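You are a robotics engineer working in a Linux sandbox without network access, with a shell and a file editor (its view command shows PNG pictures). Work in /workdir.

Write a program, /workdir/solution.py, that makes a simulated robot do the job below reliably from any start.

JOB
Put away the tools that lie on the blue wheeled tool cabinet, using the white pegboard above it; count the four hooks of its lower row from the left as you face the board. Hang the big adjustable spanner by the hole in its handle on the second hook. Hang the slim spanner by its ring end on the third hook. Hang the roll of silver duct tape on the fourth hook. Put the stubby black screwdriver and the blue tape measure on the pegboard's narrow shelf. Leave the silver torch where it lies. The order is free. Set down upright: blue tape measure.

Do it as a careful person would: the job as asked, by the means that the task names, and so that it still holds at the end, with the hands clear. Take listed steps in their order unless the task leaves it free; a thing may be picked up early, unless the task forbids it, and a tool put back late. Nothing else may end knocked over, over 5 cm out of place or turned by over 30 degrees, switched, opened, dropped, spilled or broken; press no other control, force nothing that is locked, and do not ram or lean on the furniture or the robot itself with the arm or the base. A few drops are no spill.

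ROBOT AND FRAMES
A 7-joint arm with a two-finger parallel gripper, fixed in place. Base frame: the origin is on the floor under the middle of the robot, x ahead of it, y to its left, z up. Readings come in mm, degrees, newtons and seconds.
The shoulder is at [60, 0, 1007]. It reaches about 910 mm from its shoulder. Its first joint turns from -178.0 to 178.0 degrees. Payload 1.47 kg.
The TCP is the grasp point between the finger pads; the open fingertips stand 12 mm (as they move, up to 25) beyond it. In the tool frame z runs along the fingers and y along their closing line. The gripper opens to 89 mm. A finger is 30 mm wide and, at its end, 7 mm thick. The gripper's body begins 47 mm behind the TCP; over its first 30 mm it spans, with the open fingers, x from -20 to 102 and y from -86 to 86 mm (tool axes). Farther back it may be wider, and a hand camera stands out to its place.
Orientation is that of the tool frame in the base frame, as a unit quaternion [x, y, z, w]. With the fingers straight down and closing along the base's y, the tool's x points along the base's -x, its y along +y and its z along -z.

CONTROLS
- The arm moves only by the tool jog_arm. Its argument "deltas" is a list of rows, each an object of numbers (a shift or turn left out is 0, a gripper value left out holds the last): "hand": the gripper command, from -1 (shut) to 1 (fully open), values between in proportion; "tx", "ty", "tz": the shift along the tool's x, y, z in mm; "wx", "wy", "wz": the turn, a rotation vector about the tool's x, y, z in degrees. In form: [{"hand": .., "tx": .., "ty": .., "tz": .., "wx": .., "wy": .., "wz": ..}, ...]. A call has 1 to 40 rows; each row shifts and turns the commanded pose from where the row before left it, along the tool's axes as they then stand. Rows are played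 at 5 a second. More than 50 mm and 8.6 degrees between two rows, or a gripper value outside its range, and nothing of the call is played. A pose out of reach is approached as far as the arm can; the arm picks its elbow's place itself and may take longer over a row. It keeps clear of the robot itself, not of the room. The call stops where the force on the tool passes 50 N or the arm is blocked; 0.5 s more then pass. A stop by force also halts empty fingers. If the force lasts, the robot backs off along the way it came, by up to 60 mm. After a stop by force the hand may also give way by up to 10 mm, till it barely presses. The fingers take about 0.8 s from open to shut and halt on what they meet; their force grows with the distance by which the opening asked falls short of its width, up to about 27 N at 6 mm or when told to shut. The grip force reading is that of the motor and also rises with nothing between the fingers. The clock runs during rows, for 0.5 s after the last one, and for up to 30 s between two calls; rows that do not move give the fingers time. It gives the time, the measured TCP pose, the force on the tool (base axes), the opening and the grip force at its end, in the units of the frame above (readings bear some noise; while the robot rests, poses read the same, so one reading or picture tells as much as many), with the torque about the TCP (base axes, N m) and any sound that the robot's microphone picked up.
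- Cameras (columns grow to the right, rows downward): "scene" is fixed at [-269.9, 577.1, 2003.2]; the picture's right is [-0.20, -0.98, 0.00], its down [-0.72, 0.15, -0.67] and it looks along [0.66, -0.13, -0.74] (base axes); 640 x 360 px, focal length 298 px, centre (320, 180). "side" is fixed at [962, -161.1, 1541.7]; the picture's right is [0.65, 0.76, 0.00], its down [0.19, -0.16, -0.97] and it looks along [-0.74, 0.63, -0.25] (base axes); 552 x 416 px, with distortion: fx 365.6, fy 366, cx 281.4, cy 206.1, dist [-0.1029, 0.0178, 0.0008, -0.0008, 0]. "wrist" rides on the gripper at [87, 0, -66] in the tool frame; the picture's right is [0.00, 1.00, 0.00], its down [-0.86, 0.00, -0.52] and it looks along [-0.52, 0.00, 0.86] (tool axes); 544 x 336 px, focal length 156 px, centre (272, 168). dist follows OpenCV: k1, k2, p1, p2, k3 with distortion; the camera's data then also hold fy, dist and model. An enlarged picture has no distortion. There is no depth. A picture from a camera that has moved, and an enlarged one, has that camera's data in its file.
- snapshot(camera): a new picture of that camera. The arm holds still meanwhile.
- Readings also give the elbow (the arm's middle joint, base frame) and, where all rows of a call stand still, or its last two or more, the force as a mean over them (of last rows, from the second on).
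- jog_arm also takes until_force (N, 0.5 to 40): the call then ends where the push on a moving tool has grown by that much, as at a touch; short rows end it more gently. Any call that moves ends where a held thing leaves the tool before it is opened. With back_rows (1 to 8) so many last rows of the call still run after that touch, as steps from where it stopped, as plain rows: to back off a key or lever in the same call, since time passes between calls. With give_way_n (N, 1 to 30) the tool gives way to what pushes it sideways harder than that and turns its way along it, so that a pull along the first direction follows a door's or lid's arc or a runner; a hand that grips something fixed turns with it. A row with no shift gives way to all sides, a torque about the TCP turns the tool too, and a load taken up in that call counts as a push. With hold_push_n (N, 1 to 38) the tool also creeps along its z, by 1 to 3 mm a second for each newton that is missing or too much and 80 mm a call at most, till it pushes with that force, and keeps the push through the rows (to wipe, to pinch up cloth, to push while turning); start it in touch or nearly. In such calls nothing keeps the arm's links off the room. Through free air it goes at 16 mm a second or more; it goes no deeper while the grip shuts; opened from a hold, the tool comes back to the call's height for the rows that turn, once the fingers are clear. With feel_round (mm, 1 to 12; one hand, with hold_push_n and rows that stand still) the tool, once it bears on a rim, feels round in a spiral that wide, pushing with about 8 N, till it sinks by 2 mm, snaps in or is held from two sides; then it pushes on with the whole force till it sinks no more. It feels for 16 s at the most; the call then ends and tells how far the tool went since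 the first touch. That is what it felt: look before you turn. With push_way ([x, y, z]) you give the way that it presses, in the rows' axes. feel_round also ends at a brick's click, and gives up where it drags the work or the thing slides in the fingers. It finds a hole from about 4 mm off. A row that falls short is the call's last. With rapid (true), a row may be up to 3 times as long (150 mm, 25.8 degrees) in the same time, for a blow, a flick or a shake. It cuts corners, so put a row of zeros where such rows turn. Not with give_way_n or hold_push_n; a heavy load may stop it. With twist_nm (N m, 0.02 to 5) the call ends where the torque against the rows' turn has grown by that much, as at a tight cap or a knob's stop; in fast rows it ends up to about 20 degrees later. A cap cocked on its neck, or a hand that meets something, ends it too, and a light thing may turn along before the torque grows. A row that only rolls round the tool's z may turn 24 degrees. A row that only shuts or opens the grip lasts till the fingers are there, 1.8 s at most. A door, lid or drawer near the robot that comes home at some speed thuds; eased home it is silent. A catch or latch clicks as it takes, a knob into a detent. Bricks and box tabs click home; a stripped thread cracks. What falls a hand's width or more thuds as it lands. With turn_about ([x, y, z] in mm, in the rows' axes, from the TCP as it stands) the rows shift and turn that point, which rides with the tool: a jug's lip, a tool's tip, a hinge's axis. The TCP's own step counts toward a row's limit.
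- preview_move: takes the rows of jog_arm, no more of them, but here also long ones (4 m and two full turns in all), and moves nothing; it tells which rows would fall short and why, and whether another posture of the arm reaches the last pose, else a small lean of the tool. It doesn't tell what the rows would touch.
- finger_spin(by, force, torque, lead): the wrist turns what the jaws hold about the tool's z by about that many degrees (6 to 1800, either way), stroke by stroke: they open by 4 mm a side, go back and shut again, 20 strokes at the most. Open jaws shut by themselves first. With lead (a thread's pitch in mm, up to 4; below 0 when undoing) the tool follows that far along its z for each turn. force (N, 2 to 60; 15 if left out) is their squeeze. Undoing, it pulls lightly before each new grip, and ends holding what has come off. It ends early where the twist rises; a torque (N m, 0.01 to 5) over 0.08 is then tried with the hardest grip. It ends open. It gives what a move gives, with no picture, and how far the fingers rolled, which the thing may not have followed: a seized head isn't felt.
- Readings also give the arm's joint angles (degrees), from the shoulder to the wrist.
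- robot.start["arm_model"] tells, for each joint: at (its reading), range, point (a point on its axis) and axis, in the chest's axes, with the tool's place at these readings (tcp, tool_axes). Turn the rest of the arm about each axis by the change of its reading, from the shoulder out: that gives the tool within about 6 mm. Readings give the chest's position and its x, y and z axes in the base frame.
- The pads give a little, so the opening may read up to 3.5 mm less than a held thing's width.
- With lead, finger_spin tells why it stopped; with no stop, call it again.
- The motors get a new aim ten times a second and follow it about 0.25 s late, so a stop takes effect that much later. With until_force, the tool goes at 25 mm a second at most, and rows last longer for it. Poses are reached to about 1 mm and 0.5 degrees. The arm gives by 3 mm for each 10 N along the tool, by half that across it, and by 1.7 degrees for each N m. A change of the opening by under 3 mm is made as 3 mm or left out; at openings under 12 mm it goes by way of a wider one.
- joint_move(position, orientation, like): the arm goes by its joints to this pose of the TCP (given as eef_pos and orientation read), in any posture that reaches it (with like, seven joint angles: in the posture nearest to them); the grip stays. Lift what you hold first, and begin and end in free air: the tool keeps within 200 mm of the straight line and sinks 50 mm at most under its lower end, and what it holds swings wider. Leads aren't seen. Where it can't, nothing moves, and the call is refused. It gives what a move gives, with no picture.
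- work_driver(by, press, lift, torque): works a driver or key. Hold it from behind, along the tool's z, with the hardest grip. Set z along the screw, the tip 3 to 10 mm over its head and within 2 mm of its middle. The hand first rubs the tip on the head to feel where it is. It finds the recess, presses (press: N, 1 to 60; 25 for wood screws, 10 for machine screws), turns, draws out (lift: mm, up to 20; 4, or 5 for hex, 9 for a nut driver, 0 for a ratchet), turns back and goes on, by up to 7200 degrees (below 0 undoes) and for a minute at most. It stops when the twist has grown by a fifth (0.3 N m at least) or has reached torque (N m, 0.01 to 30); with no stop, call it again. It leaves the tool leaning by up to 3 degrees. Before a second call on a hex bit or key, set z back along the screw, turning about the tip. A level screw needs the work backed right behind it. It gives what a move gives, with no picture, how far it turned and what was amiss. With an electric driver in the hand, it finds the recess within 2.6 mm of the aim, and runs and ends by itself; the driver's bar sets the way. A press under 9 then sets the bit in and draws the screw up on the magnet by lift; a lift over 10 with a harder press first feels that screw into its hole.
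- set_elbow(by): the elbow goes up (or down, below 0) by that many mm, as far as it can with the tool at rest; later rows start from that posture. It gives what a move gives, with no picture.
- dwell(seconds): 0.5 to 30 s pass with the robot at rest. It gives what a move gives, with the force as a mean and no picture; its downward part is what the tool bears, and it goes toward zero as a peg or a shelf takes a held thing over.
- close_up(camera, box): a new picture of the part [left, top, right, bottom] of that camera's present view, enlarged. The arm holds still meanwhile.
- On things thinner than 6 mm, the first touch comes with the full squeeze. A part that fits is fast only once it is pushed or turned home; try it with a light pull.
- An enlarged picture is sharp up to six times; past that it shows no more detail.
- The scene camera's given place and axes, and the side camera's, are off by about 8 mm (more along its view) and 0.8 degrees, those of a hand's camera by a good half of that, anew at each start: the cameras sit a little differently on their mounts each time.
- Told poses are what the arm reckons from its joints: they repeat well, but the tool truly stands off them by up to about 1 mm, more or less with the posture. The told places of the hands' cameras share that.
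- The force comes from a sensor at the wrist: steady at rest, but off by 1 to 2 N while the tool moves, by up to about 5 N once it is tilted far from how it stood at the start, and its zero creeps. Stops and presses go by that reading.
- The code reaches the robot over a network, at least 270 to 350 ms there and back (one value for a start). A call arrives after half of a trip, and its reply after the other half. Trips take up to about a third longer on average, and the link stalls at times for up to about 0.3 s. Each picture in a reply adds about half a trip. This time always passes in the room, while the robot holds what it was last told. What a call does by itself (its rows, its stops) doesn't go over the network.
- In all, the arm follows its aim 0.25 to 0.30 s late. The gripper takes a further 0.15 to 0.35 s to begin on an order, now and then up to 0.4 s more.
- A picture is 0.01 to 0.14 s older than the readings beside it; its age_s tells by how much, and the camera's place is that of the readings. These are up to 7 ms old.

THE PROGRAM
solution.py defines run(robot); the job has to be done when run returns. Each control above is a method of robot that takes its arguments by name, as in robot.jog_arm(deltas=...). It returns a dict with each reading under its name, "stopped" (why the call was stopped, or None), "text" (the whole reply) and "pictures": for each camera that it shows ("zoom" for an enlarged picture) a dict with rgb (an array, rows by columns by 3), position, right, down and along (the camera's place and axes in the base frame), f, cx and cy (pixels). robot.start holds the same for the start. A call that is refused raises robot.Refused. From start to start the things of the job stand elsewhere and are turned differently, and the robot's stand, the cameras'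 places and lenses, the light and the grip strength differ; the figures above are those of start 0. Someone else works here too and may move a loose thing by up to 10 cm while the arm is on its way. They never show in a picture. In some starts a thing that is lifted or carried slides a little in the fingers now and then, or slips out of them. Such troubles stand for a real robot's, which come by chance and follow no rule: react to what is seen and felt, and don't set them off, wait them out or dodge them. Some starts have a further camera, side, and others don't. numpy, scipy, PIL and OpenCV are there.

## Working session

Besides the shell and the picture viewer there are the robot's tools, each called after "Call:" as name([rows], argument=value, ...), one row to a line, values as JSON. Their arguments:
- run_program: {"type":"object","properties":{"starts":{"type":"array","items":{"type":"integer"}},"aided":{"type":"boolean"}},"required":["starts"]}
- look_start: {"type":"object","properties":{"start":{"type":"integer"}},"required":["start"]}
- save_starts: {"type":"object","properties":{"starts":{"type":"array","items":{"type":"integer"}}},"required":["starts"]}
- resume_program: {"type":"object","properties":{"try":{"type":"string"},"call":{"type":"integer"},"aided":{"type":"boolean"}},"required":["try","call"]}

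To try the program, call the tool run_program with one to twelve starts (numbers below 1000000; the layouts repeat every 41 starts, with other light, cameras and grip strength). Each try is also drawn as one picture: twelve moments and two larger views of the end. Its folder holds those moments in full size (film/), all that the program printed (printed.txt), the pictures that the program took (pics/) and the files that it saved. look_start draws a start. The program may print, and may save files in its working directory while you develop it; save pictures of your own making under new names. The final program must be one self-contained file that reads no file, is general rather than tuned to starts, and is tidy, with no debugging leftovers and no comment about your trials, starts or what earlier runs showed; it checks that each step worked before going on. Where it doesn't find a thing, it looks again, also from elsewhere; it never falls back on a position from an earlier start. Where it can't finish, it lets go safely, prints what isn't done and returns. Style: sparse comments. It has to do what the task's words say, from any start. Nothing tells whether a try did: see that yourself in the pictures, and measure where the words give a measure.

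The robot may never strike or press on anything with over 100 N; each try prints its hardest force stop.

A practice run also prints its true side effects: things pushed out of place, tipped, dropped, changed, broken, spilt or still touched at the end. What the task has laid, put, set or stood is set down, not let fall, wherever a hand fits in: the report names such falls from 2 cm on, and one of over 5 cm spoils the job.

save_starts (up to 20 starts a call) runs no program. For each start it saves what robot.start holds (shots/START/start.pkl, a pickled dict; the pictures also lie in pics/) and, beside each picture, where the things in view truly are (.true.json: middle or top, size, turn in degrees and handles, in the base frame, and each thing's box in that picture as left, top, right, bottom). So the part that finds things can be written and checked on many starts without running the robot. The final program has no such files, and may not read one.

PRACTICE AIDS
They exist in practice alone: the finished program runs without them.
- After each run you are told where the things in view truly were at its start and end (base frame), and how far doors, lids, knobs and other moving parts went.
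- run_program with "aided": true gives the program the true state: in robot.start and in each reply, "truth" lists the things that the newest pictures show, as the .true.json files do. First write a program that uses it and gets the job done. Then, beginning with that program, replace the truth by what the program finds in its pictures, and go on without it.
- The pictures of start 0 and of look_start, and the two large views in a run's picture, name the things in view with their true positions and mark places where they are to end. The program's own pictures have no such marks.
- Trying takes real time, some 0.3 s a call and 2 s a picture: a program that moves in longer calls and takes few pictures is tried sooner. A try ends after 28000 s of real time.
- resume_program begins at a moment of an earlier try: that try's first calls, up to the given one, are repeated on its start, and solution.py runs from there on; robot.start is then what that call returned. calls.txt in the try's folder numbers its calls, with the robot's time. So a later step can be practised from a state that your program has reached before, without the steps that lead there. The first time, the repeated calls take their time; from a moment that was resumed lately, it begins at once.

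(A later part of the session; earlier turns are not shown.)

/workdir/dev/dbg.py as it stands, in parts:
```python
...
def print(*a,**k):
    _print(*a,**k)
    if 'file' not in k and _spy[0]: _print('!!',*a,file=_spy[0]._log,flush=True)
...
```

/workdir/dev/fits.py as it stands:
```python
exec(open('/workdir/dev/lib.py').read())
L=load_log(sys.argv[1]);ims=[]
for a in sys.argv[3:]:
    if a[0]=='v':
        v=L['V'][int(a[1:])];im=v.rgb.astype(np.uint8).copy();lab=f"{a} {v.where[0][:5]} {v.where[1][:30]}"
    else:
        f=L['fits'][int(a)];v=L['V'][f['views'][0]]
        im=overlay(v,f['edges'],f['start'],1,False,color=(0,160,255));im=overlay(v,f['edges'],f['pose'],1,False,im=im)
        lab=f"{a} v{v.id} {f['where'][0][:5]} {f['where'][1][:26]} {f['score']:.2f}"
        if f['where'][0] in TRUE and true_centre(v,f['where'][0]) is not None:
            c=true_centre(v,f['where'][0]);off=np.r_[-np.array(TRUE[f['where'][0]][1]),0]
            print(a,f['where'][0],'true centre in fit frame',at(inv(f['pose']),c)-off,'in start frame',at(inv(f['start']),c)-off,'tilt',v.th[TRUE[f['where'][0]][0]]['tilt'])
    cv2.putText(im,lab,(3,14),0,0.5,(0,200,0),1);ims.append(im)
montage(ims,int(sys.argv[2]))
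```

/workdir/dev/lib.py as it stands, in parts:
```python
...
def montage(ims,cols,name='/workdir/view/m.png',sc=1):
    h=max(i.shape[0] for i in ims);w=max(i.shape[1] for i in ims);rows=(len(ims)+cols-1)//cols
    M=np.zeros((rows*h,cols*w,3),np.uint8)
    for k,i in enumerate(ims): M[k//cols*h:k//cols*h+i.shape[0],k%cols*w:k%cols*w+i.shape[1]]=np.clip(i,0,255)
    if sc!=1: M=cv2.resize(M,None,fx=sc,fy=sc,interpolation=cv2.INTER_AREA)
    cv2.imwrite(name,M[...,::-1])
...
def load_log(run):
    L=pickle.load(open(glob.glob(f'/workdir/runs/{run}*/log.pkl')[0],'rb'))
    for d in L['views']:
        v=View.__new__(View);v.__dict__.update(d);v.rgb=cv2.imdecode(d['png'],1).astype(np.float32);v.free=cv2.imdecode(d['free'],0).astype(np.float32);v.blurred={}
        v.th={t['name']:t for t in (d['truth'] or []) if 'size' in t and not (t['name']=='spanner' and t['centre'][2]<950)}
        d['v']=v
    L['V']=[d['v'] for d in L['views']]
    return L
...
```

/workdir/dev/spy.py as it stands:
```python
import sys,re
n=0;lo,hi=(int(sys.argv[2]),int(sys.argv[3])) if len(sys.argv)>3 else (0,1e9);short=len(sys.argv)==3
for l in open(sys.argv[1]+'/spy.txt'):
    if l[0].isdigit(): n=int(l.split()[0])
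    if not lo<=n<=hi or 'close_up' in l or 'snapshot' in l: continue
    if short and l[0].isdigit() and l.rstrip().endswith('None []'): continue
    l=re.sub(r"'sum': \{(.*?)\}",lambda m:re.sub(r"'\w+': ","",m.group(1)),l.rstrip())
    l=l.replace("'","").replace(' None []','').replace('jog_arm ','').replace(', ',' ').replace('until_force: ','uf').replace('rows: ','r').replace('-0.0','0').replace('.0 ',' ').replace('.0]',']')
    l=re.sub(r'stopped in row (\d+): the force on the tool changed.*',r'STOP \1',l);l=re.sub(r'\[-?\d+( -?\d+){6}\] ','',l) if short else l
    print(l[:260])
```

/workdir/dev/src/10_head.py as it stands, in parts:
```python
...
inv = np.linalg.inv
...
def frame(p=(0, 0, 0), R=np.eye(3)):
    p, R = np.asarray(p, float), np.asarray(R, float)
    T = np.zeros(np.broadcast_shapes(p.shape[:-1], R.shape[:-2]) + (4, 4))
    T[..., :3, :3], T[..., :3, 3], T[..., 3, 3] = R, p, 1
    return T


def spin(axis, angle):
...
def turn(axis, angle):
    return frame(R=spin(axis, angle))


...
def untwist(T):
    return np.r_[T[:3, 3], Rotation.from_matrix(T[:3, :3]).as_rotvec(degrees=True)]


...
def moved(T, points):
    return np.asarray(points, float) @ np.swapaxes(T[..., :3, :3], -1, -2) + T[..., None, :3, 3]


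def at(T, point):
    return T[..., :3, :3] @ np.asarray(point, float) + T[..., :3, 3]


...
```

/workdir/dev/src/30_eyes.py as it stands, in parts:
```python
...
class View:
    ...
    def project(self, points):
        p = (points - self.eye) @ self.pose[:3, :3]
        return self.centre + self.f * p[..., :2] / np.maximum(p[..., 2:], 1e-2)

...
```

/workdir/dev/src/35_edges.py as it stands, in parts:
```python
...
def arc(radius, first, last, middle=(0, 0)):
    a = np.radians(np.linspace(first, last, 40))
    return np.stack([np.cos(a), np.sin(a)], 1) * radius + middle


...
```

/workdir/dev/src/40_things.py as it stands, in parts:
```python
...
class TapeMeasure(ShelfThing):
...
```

View /workdir/view/m1.png

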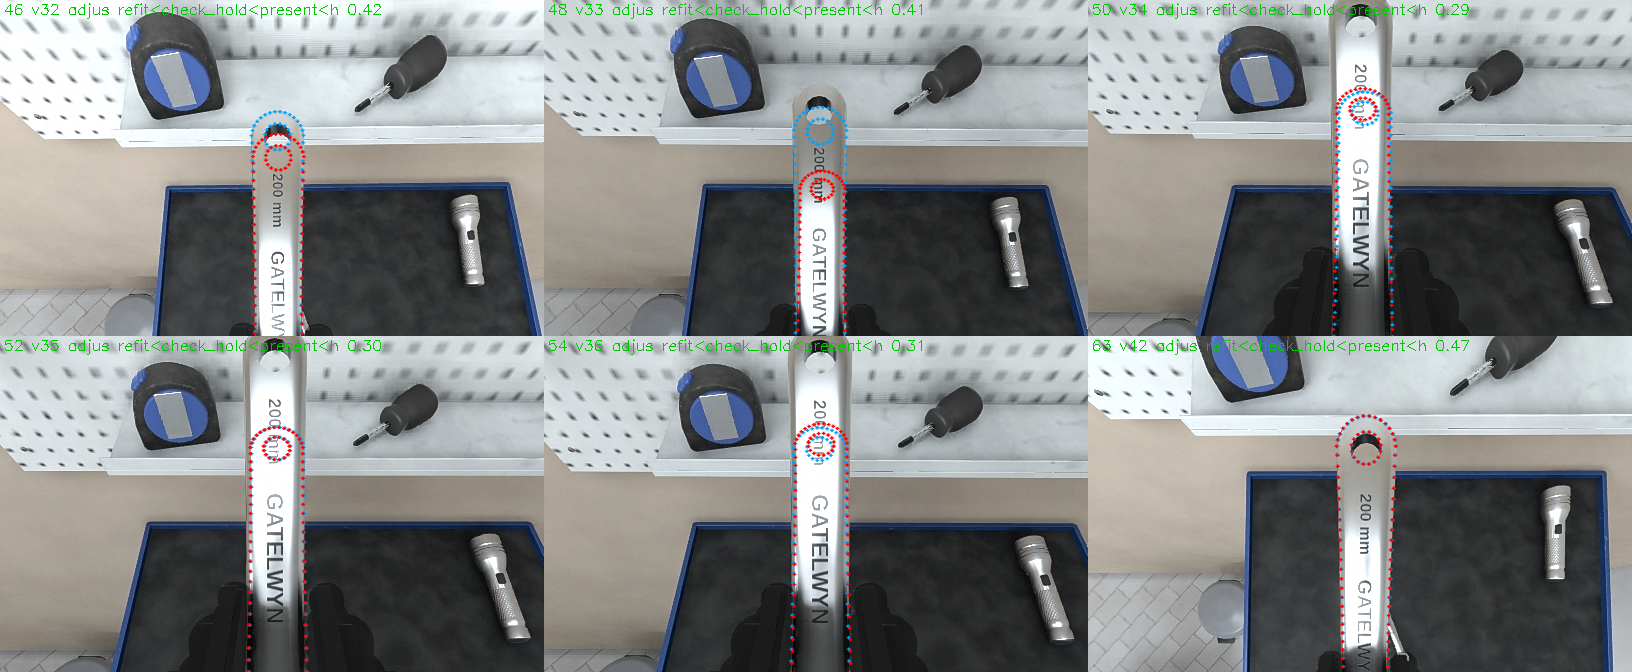

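View /workdir/view/m.png

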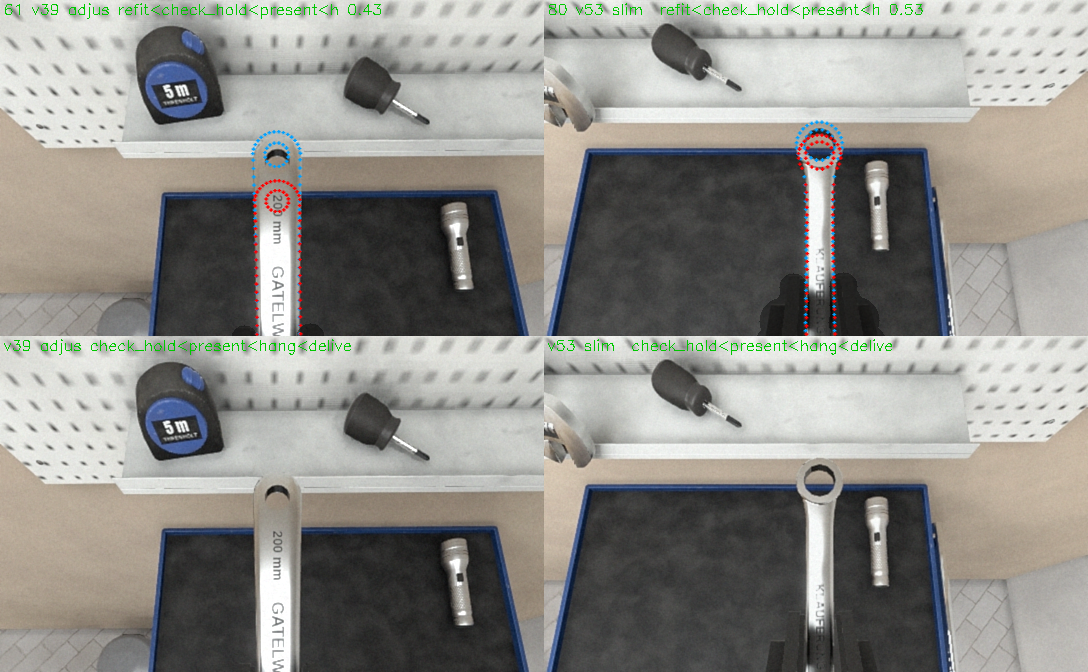

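```bash
cd /workdir/dev; grep -h "check_hold" ../runs/016_start*/spy.txt ../runs/015*/spy.txt | grep '^#' | grep -v spanner | cut -c1-170; for s in 1 3 4 5; do echo == $s; grep "check_hold" ../runs/016_start$s/spy.txt | grep '^#' | grep -v spanner | cut -d' ' -f3,4 | tr '\n' ';'; done
```

```text
# fit 31 screwdriver refit<check_hold<present view 21 score 0.60 sight 0.20 [0.7, -0.3, -0.4, -0.0, -0.5, -0.3]
# fit 32 screwdriver refit<check_hold<present view 21 score 0.78 sight 0.46 [-2.2, 1.2, -6.5, 0.6, 10.7, 0.2]
# fit 33 screwdriver refit<check_hold<present view 22 score 0.63 sight 0.37 [0.6, -0.1, 0.1, -0.1, -0.3, -0.1]
# fit 34 screwdriver refit<check_hold<present view 22 score 0.70 sight 0.32 [6.0, 0.3, -1.2, 0.2, 5.3, 0.2]
# fit 38 screwdriver refit<check_hold<present view 25 score 0.71 sight 0.71 [1.5, -0.0, -0.4, -0.2, -0.2, -0.4]
# fit 39 screwdriver refit<check_hold<present view 25 score 0.74 sight 0.74 [2.7, 0.1, -5.5, -0.1, 2.4, -0.8]
# fit 44 tape measure refit<check_hold<present view 30 score 0.43 sight 0.26 [-0.1, 0.1, 0.4, 0.0, 0.2, -0.1]
# fit 45 tape measure refit<check_hold<present view 30 score 0.59 sight 0.24 [-0.5, -3.2, 1.2, -5.1, 0.1, -0.4]
# fit 46 tape measure refit<check_hold<present view 31 score 0.65 sight 0.24 [0.2, 0.2, 0.2, 0.0, 0.2, 0.1]
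# fit 47 tape measure refit<check_hold<present view 31 score 0.64 sight 0.24 [0.2, 1.8, -1.3, -5.1, 0.1, 0.0]
# fit 51 tape measure refit<check_hold<present view 34 score 0.35 sight 0.20 [-0.0, -0.6, -0.1, 0.2, 0.1, 0.1]
# fit 52 tape measure refit<check_hold<present view 34 score 0.41 sight 0.20 [-2.3, -1.3, 0.2, -0.1, 4.7, 0.6]
# fit 58 duct tape refit<check_hold<present view 39 score 0.58 sight 0.51 [-0.1, 0.2, 0.5, -0.4, 0.1, -0.1]
# fit 59 duct tape refit<check_hold<present view 39 score 0.61 sight 0.50 [0.3, 0.2, -0.0, 0.1, -1.7, -0.4]
# fit 22 screwdriver refit<check_hold<present view 15 score 0.65 sight 0.25 [0.1, 0.2, -0.6, 0.1, 0.0, 0.0]
# fit 23 screwdriver refit<check_hold<present view 15 score 0.69 sight 0.33 [-1.5, -0.3, -11.6, -0.4, 3.2, -0.4]
# fit 29 tape measure refit<check_hold<present view 20 score 0.72 sight 0.29 [0.0, -0.7, -0.0, -0.7, 0.0, -0.1]
# fit 30 tape measure refit<check_hold<present view 20 score 0.72 sight 0.29 [0.2, -1.0, -0.9, -1.5, 0.2, -0.3]
# fit 43 duct tape refit<check_hold<present view 31 score 0.58 sight 0.51 [1.6, -1.5, -0.2, -0.4, -0.0, -0.9]
# fit 44 duct tape refit<check_hold<present view 31 score 0.59 sight 0.52 [2.3, -1.2, -0.8, -0.1, 0.3, 0.0]
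# fit 27 screwdriver refit<check_hold<present view 15 score 0.56 sight 0.17 [1.7, -0.5, -0.7, -0.1, -0.4, -0.1]
# fit 28 screwdriver refit<check_hold<present view 15 score 0.70 sight 0.26 [0.7, 1.0, -11.2, 0.5, 5.3, 0.4]
# fit 44 tape measure refit<check_hold<present view 28 score 0.70 sight 0.31 [0.2, 0.2, 0.2, 0.1, 0.1, 0.2]
# fit 45 tape measure refit<check_hold<present view 28 score 0.73 sight 0.31 [0.5, 1.3, -0.7, 1.3, -0.2, 0.1]
# fit 51 duct tape refit<check_hold<present view 33 score 0.60 sight 0.51 [-0.6, 1.2, -0.5, -0.1, -0.1, -0.7]
# fit 52 duct tape refit<check_hold<present view 33 score 0.59 sight 0.53 [-1.0, 1.9, -0.8, 0.6, 0.8, 0.2]
# fit 21 screwdriver refit<check_hold<present view 15 score 0.59 sight 0.18 [0.3, 0.3, -0.2, -0.3, 0.1, -0.6]
# fit 22 screwdriver refit<check_hold<present view 15 score 0.71 sight 0.25 [-1.1, 0.5, -5.7, -0.1, 8.7, 0.2]
# fit 27 tape measure refit<check_hold<present view 20 score 0.18 sight 0.17 [0.5, 0.1, -0.0, 0.1, 0.3, 0.0]
# fit 28 tape measure refit<check_hold<present view 20 score 0.56 sight 0.19 [0.2, -4.1, 2.8, -8.0, 0.6, -1.0]
# fit 29 tape measure refit<check_hold<present view 21 score 0.49 sight 0.19 [-0.1, 0.4, -0.0, 0.1, -0.1, -0.1]
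# fit 30 tape measure refit<check_hold<present view 21 score 0.47 sight 0.23 [-0.0, -1.6, -2.5, -4.9, -0.1, -0.6]
# fit 36 duct tape refit<check_hold<present view 26 score 0.62 sight 0.61 [-0.3, 0.6, -0.5, 0.1, 0.3, 0.5]
# fit 37 duct tape refit<check_hold<present view 26 score 0.65 sight 0.60 [-1.0, -0.8, -0.5, 2.3, -0.5, -0.1]
== 1
31 screwdriver;32 screwdriver;33 screwdriver;34 screwdriver;38 screwdriver;39 screwdriver;44 tape;45 tape;46 tape;47 tape;51 tape;52 tape;58 duct;59 duct;== 3
22 screwdriver;23 screwdriver;29 tape;30 tape;43 duct;44 duct;== 4
27 screwdriver;28 screwdriver;44 tape;45 tape;51 duct;52 duct;== 5
21 screwdriver;22 screwdriver;27 tape;28 tape;29 tape;30 tape;36 duct;37 duct;
```

```bash
cd /workdir/dev; python3 fits.py 016_start1 3 32 34 39 45 47 52; cp ../view/m.png ../view/m1.png; python3 fits.py 016_start5 3 22 v15 24 28 30 26; python3 spy.py ../runs/016_start5 s | sed -n 14,60p
```

```text
32 screwdriver true centre in fit frame [ 0.15 -0.13 10.46] in start frame [-0.61  1.07 -1.1 ] tilt 16
34 screwdriver true centre in fit frame [-7.06 -0.7  14.34] in start frame [ 0.17 -0.38 11.3 ] tilt 10
39 screwdriver true centre in fit frame [-0.72 -0.96  4.53] in start frame [ 2.17 -1.2  -2.01] tilt 15
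45 tape measure true centre in fit frame [ 0.88 -0.43 -0.36] in start frame [ 0.36 -3.69  0.9 ] tilt 1
47 tape measure true centre in fit frame [ 0.57 -2.6   0.98] in start frame [ 0.78 -0.66 -0.06] tilt 6
52 tape measure true centre in fit frame [ 1.22  1.55 -0.56] in start frame [-1.13  0.24 -0.49] tilt 1
22 screwdriver true centre in fit frame [-0.77 -0.03  9.58] in start frame [-0.7   0.52 -0.02] tilt 15
24 tape measure true centre in fit frame [-0.09  0.95 -0.5 ] in start frame [-0.45  2.66 -0.5 ] tilt 1
28 tape measure true centre in fit frame [ 0.59  4.86 -3.79] in start frame [ 0.87  0.2  -1.59] tilt 1
30 tape measure true centre in fit frame [ 0.75  6.67 -0.37] in start frame [ 0.8   5.02 -3.44] tilt 8
26 tape measure true centre in fit frame [-0.91  2.09 -0.5 ] in start frame [-0.09  0.95 -0.5 ] tilt 1
# fit 21 screwdriver refit<check_hold<present view 15 score 0.59 sight 0.18 [0.3 0.3 -0.2 -0.3 0.1 -0.6]
# fit 22 screwdriver refit<check_hold<present view 15 score 0.71 sight 0.25 [-1.1 0.5 -5.7 -0.1 8.7 0.2]
38 shift<lower {uf3 r26 -21.5 5.6 13.5 0 0 0.0} -> 95 [11.4 -46.4 1264.3] F [1.3 -4.4 2.2] w 35.6 STOP 9
# fit 23 screwdriver is_in_place<put_away view 16 score 0.89 sight 1.00 [-3.9 -4.9 -1.8 0.4 1.9 3.2]
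# move tape measure 307  grip z [0 -0.77 -0.64] w 71 88.9 goal [-205 -47 1262] 3s
# fit 24 tape measure on_mat<sight<confirm view 17 score 0.59 sight 0.43 [-0.3 1.7 0 0 0 0.7]
# fit 25 tape measure refit<pick<put_away view 19 score 0.32 sight 0.34 [0.1 0 0 0 0 0.2]
# fit 26 tape measure refit<pick<put_away view 19 score 0.43 sight 0.33 [1 -1.1 0 0 0 4.7]
# fit 27 tape measure refit<check_hold<present view 20 score 0.18 sight 0.17 [0.5 0.1 0 0.1 0.3 0]
# fit 28 tape measure refit<check_hold<present view 20 score 0.56 sight 0.19 [0.2 -4.1 2.8 -8 0.6 -1]
# fit 29 tape measure refit<check_hold<present view 21 score 0.49 sight 0.19 [-0.1 0.4 0 0.1 -0.1 -0.1]
# fit 30 tape measure refit<check_hold<present view 21 score 0.47 sight 0.23 [0 -1.6 -2.5 -4.9 -0.1 -0.6]
60 shift<lower {uf3 r26 -17.2 0.2 19.5 0 0 0} -> 148.3 [-203.3 -54.1 1263.9] F [1.3 -0.1 -2.4] w 72 STOP 8
# fit 31 tape measure is_in_place<put_away view 22 score 0.74 sight 0.33 [2.6 4.8 -0.9 -1.2 -1.1 1.6]
# move duct tape 190  grip z [09 -0.15 -0.98] w 22 48 goal [368 -56 1388] 28s
# fit 32 duct tape on_mat<sight<confirm view 23 score 0.77 sight 0.91 [0.2 0.8 0 0 0 1]
# fit 33 slim spanner on_mat<sight<confirm_neighbours view 24 score 0.90 sight 1.00 [-1.5 -0.8 0 0 0 0.3]
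# fit 34 duct tape refit<pick<put_away view 25 score 0.60 sight 0.73 [0.1 0 0 0 0 0.1]
# fit 35 duct tape refit<pick<put_away view 25 score 0.63 sight 0.75 [0 0 0 0 0 -5.8]
# fit 36 duct tape refit<check_hold<present view 26 score 0.62 sight 0.61 [-0.3 0.6 -0.5 0.1 0.3 0.5]
# fit 37 duct tape refit<check_hold<present view 26 score 0.65 sight 0.60 [-1 -0.8 -0.5 2.3 -0.5 -0.1]
83 shift<lower {uf3 r27 0.3 26 0 0 0 0.0} -> 230.1 [365.9 -78.6 1343.8] F [1.2 -4 0.7] w 22.4 STOP 12
# fit 38 duct tape is_in_place<put_away view 27 score 0.67 sight 0.89 [-1.5 1 -0.9 1.4 3.4 0]
# move adjustable spanner 65  grip z [-0.5 0 -0.87] w 22 44 goal [-114 -65 1421] 1s
# fit 39 adjustable spanner on_mat<sight<confirm view 28 score 0.83 sight 1.00 [0.2 -0.5 0 0 0 0]
# fit 40 slim spanner on_mat<sight<confirm_neighbours view 29 score 0.82 sight 0.90 [-0.7 1.2 0 0 0 -0.4]
# fit 41 torch on_mat<sight<confirm_neighbours view 29 score 0.76 sight 0.64 [-2.4 1.7 0 0 0 -1.3]
# fit 42 adjustable spanner refit<pick<put_away view 30 score 0.83 sight 0.74 [-0.1 -0.3 0 0 0 0]
# fit 43 adjustable spanner refit<pick<put_away view 30 score 0.83 sight 0.74 [-0.3 -0.4 0 0 0 0]
# fit 44 adjustable spanner on_mat<sight<pick view 31 score 0.83 sight 0.56 [-0.2 -2.1 0 0 0 0.5]
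# fit 45 adjustable spanner refit<check_hold<present view 32 score 0.35 sight 0.57 [-0.1 0.2 0.4 0 0.2 -0.1]
# fit 46 adjustable spanner refit<check_hold<present view 32 score 0.42 sight 0.53 [8.1 0.3 -2.2 -0.4 -4.7 -0.2]
# fit 47 adjustable spanner refit<check_hold<present view 33 score 0.32 sight 0.53 [0.1 0.1 0 0 0 -0.1]
# fit 48 adjustable spanner refit<check_hold<present view 33 score 0.41 sight 0.48 [18.2 1.2 -21.9 0 -14.6 -0.6]
# fit 49 adjustable spanner refit<check_hold<present view 34 score 0.30 sight 0.48 [0 -0.9 -0.1 0 0 0.5]
# fit 50 adjustable spanner refit<check_hold<present view 34 score 0.29 sight 0.48 [-2.4 -0.9 -0.5 -0.1 -1.9 0.4]
!! adjustable spanner: the hook does not hold it
# fit 51 adjustable spanner refit<check_hold<present view 35 score 0.28 sight 0.49 [0.1 -0.3 0.2 -0.1 0 0.1]
# fit 52 adjustable spanner refit<check_hold<present view 35 score 0.30 sight 0.48 [0 -0.4 -0.1 0.1 -0.9 0.2]
!! adjustable spanner: the hook does not hold it
# fit 53 adjustable spanner refit<check_hold<present view 36 score 0.30 sight 0.48 [0.1 0.9 0.1 0.1 0 -0.3]
# fit 54 adjustable spanner refit<check_hold<present view 36 score 0.31 sight 0.48 [-3.1 0.6 -1.3 0.9 -1.5 -0.1]
!! adjustable spanner: the hook does not hold it
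!! adjustable spanner: it needs a new grip
# fit 55 adjustable spanner refit<check_hold<present view 37 score 0.34 sight 0.47 [0.3 0.4 -0.2 0 -0.3 -0.3]
# fit 56 adjustable spanner refit<check_hold<present view 37 score 0.81 sight 0.54 [-15.1 -1 34.5 0 19.7 0.5]
# fit 57 adjustable spanner refit<check_hold<present view 38 score 0.83 sight 0.55 [0 -0.1 0.1 0.1 0.1 0.2]
```

View /workdir/view/m1.png

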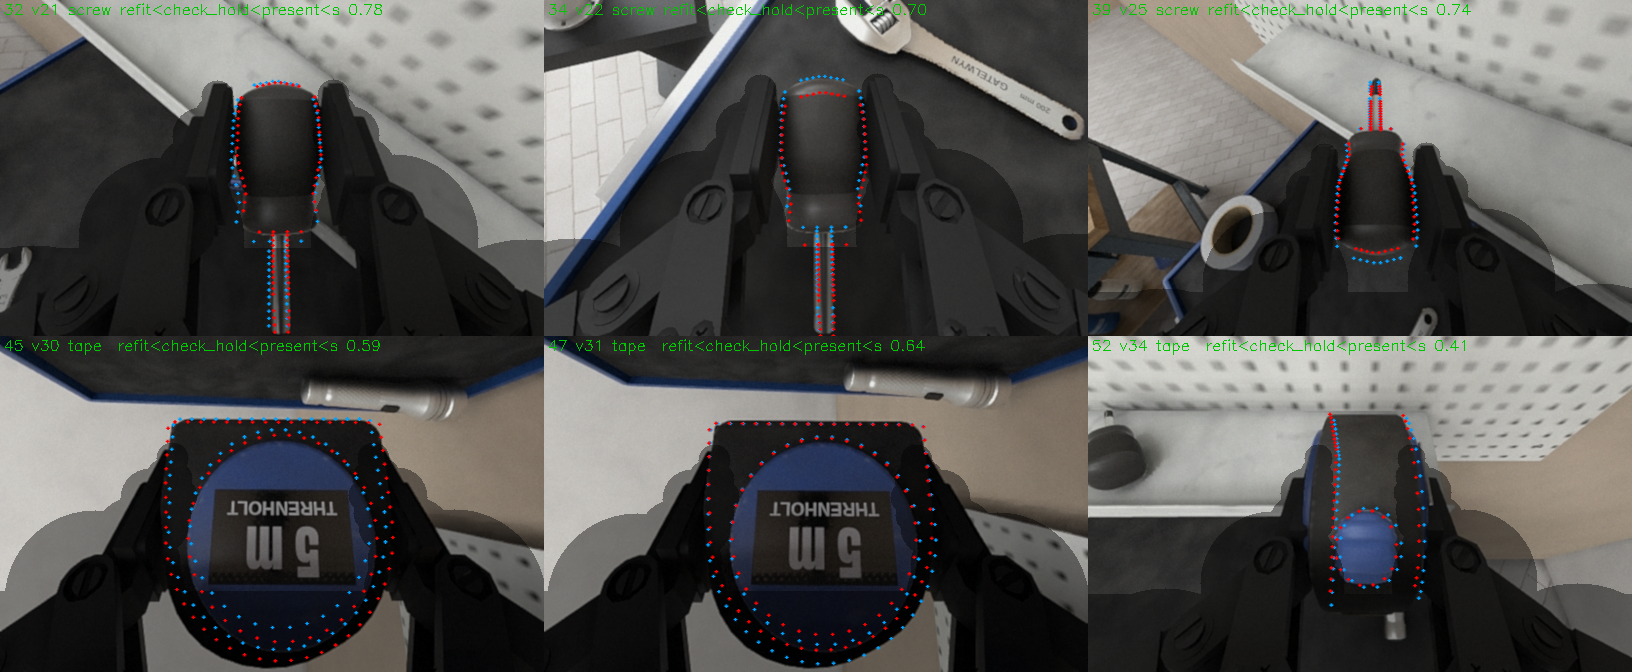

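View /workdir/view/m.png

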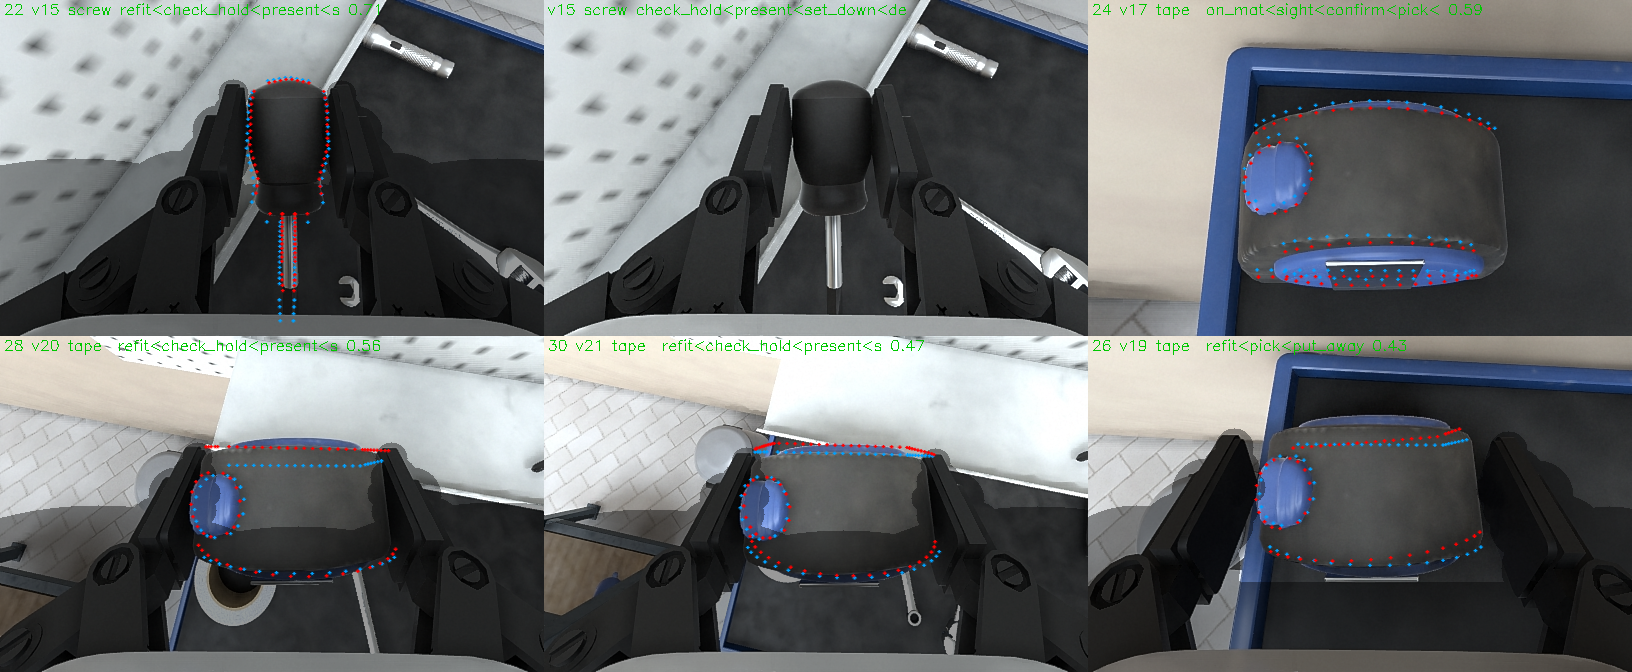

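```bash
cd /workdir/dev; cat > t_tmp.py <<'E'
exec(open('/workdir/dev/lib.py').read())
L=load_log('016_start4')
for i in (38,39,28):
    v=L['V'][i];print(v.where,v.call)
    for k,t in v.th.items():
        if k in('adjustable spanner','tape measure'): print(t)
E
python3 t_tmp.py; ls ../runs/016_start4 ../runs/016_start4/pics | head -40; sed -n 1,5p ../runs/016_start4/calls.txt
```

```text
('adjustable spanner', 'pick<put_away') 108
{'name': 'tape measure', 'centre': [767.0, -266.0, 1261.0], 'size': [72.0, 32.0, 67.0], 'yaw': -125.0, 'tilt': 1, 'foot_top_z': [1228.0, 1295.0]}
{'name': 'adjustable spanner', 'centre': [437.0, -270.0, 968.0], 'size': [208.0, 56.0, 15.0], 'yaw': 135.0, 'tilt': 0, 'foot_top_z': [960.0, 976.0], 'handles': [[462.0, -297.0, 965.0]]}
('adjustable spanner', 'check_hold<present<hang<deliver<put_away') 112
{'name': 'tape measure', 'centre': [767.0, -266.0, 1261.0], 'size': [72.0, 32.0, 67.0], 'yaw': -125.0, 'tilt': 1, 'foot_top_z': [1228.0, 1295.0]}
{'name': 'adjustable spanner', 'centre': [528.0, -152.0, 1328.0], 'size': [208.0, 56.0, 15.0], 'yaw': 135.0, 'tilt': 16, 'foot_top_z': [1291.0, 1366.0], 'handles': [[553.0, -178.0, 1337.0]]}
('tape measure', 'check_hold<present<set_down<deliver<put_away') 72
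{'name': 'tape measure', 'centre': [718.0, -216.0, 1317.0], 'size': [72.0, 32.0, 67.0], 'yaw': -125.0, 'tilt': 1, 'foot_top_z': [1283.0, 1350.0]}
{'name': 'adjustable spanner', 'centre': [437.0, -270.0, 968.0], 'size': [208.0, 56.0, 15.0], 'yaw': 135.0, 'tilt': 0, 'foot_top_z': [960.0, 975.0], 'handles': [[463.0, -297.0, 965.0]]}
../runs/016_start4:
calls.txt
film
film.png
log.pkl
pics
printed.txt
solution.py
spy.txt

../runs/016_start4/pics:
000_scene.json
000_scene.png
000_side.json
000_side.png
000_wrist.json
000_wrist.png
001_scene.json
001_scene.png
005_wrist.json
005_wrist.png
008_wrist.json
008_wrist.png
010_wrist.json
010_wrist.png
013_wrist.json
013_wrist.png
017_wrist.json
017_wrist.png
019_wrist.json
019_wrist.png
022_zoom.json
022_zoom.png
023_zoom.json
023_zoom.png
024_zoom.json
024_zoom.png
026_zoom.json
026_zoom.png
027_zoom.json
1 0.2 s snapshot
2 6.4 s jog_arm
3 8.3 s jog_arm
4 8.7 s snapshot
5 12.3 s jog_arm
```

```bash
cd /workdir/dev; cat > t_tmp.py <<'E'
exec(open('/workdir/dev/lib.py').read())
ims=[]
tm=TapeMeasure()
prof=np.array([(36, -32), (35, -12), *arc(34.5, 0, 180, (-0.8, -0.8)), (-34.5, -32), (36, -32)])
for run in ('016_start5','016_start1','016_start4'):
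  L=load_log(run)
  for k,f in enumerate(L['fits']):
    if f['where'][0]=='tape measure' and (f['where'][1].startswith('on_mat<sight<confirm<') or f['where'][1].startswith('refit<pick') and f['spread'][0]>1):
        v=L['V'][f['views'][0]];t=v.th.get('tape measure')
        if not t: continue
        T=inv(v.room)@frame(t['centre'],spin(2,t['yaw']))
        if T[:3,0]@f['pose'][:3,0]<0: T=T@turn(2,180)
        print(run,k,'eye',at(inv(T),v.eye),untwist(inv(T)@f['pose']),f['score'])
        im=np.clip(v.rgb*1.6,0,255).astype(np.uint8).copy()
        for y,c in((-14.7,(255,0,0)),(14.7,(0,255,0))):
            p=v.project(moved(T,np.c_[prof[:,0],np.full(len(prof),y),prof[:,1]]))
            cv2.polylines(im,[(p*8).astype(np.int32)],False,c,1,cv2.LINE_AA,3)
        ims.append(im)
montage(ims[:9],3)
E
python3 t_tmp.py
```

```text
016_start5 24 eye [  3.8   41.95 184.82] [ 0.08 -0.95  0.5   0.    0.   -0.41] 0.5945337331746818
016_start5 26 eye [  1.63  -7.   104.22] [ 1.06 -2.02  0.5   0.    0.    4.3 ] 0.43060103265308897
016_start1 41 eye [  -3.61 -144.06   73.01] [ 0.85  3.86  0.5   0.    0.   -1.17] 0.6848770891957349
016_start1 43 eye [  1.72 -97.17  -9.66] [-0.05  0.99  0.5   0.    0.   -5.01] 0.5294775611392468
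016_start1 48 eye [ 94.76  -4.69 169.82] [ 1.4  -4.25  0.5   0.    0.    8.45] 0.5278182698042477
016_start1 50 eye [35.29 -2.2  99.63] [ 1.95 -7.3   0.5   0.    0.   17.11] 0.4284142803682098
016_start4 30 eye [ -1.22 -72.42 191.53] [ 1.31  0.49  0.5   0.    0.   -0.04] 0.7043077952366225
016_start4 32 eye [ -0.92 -16.18 111.13] [ 1.56  1.17  0.5   0.    0.   -0.69] 0.5411085489702265
016_start4 41 eye [ -1.03 -70.77 192.91] [ 1.52 -0.45  0.5   0.    0.    0.28] 0.7051874796604446
016_start4 43 eye [ -1.19 -18.1  111.53] [ 1.55 -0.2   0.5   0.    0.   -0.43] 0.6189709351251954
```

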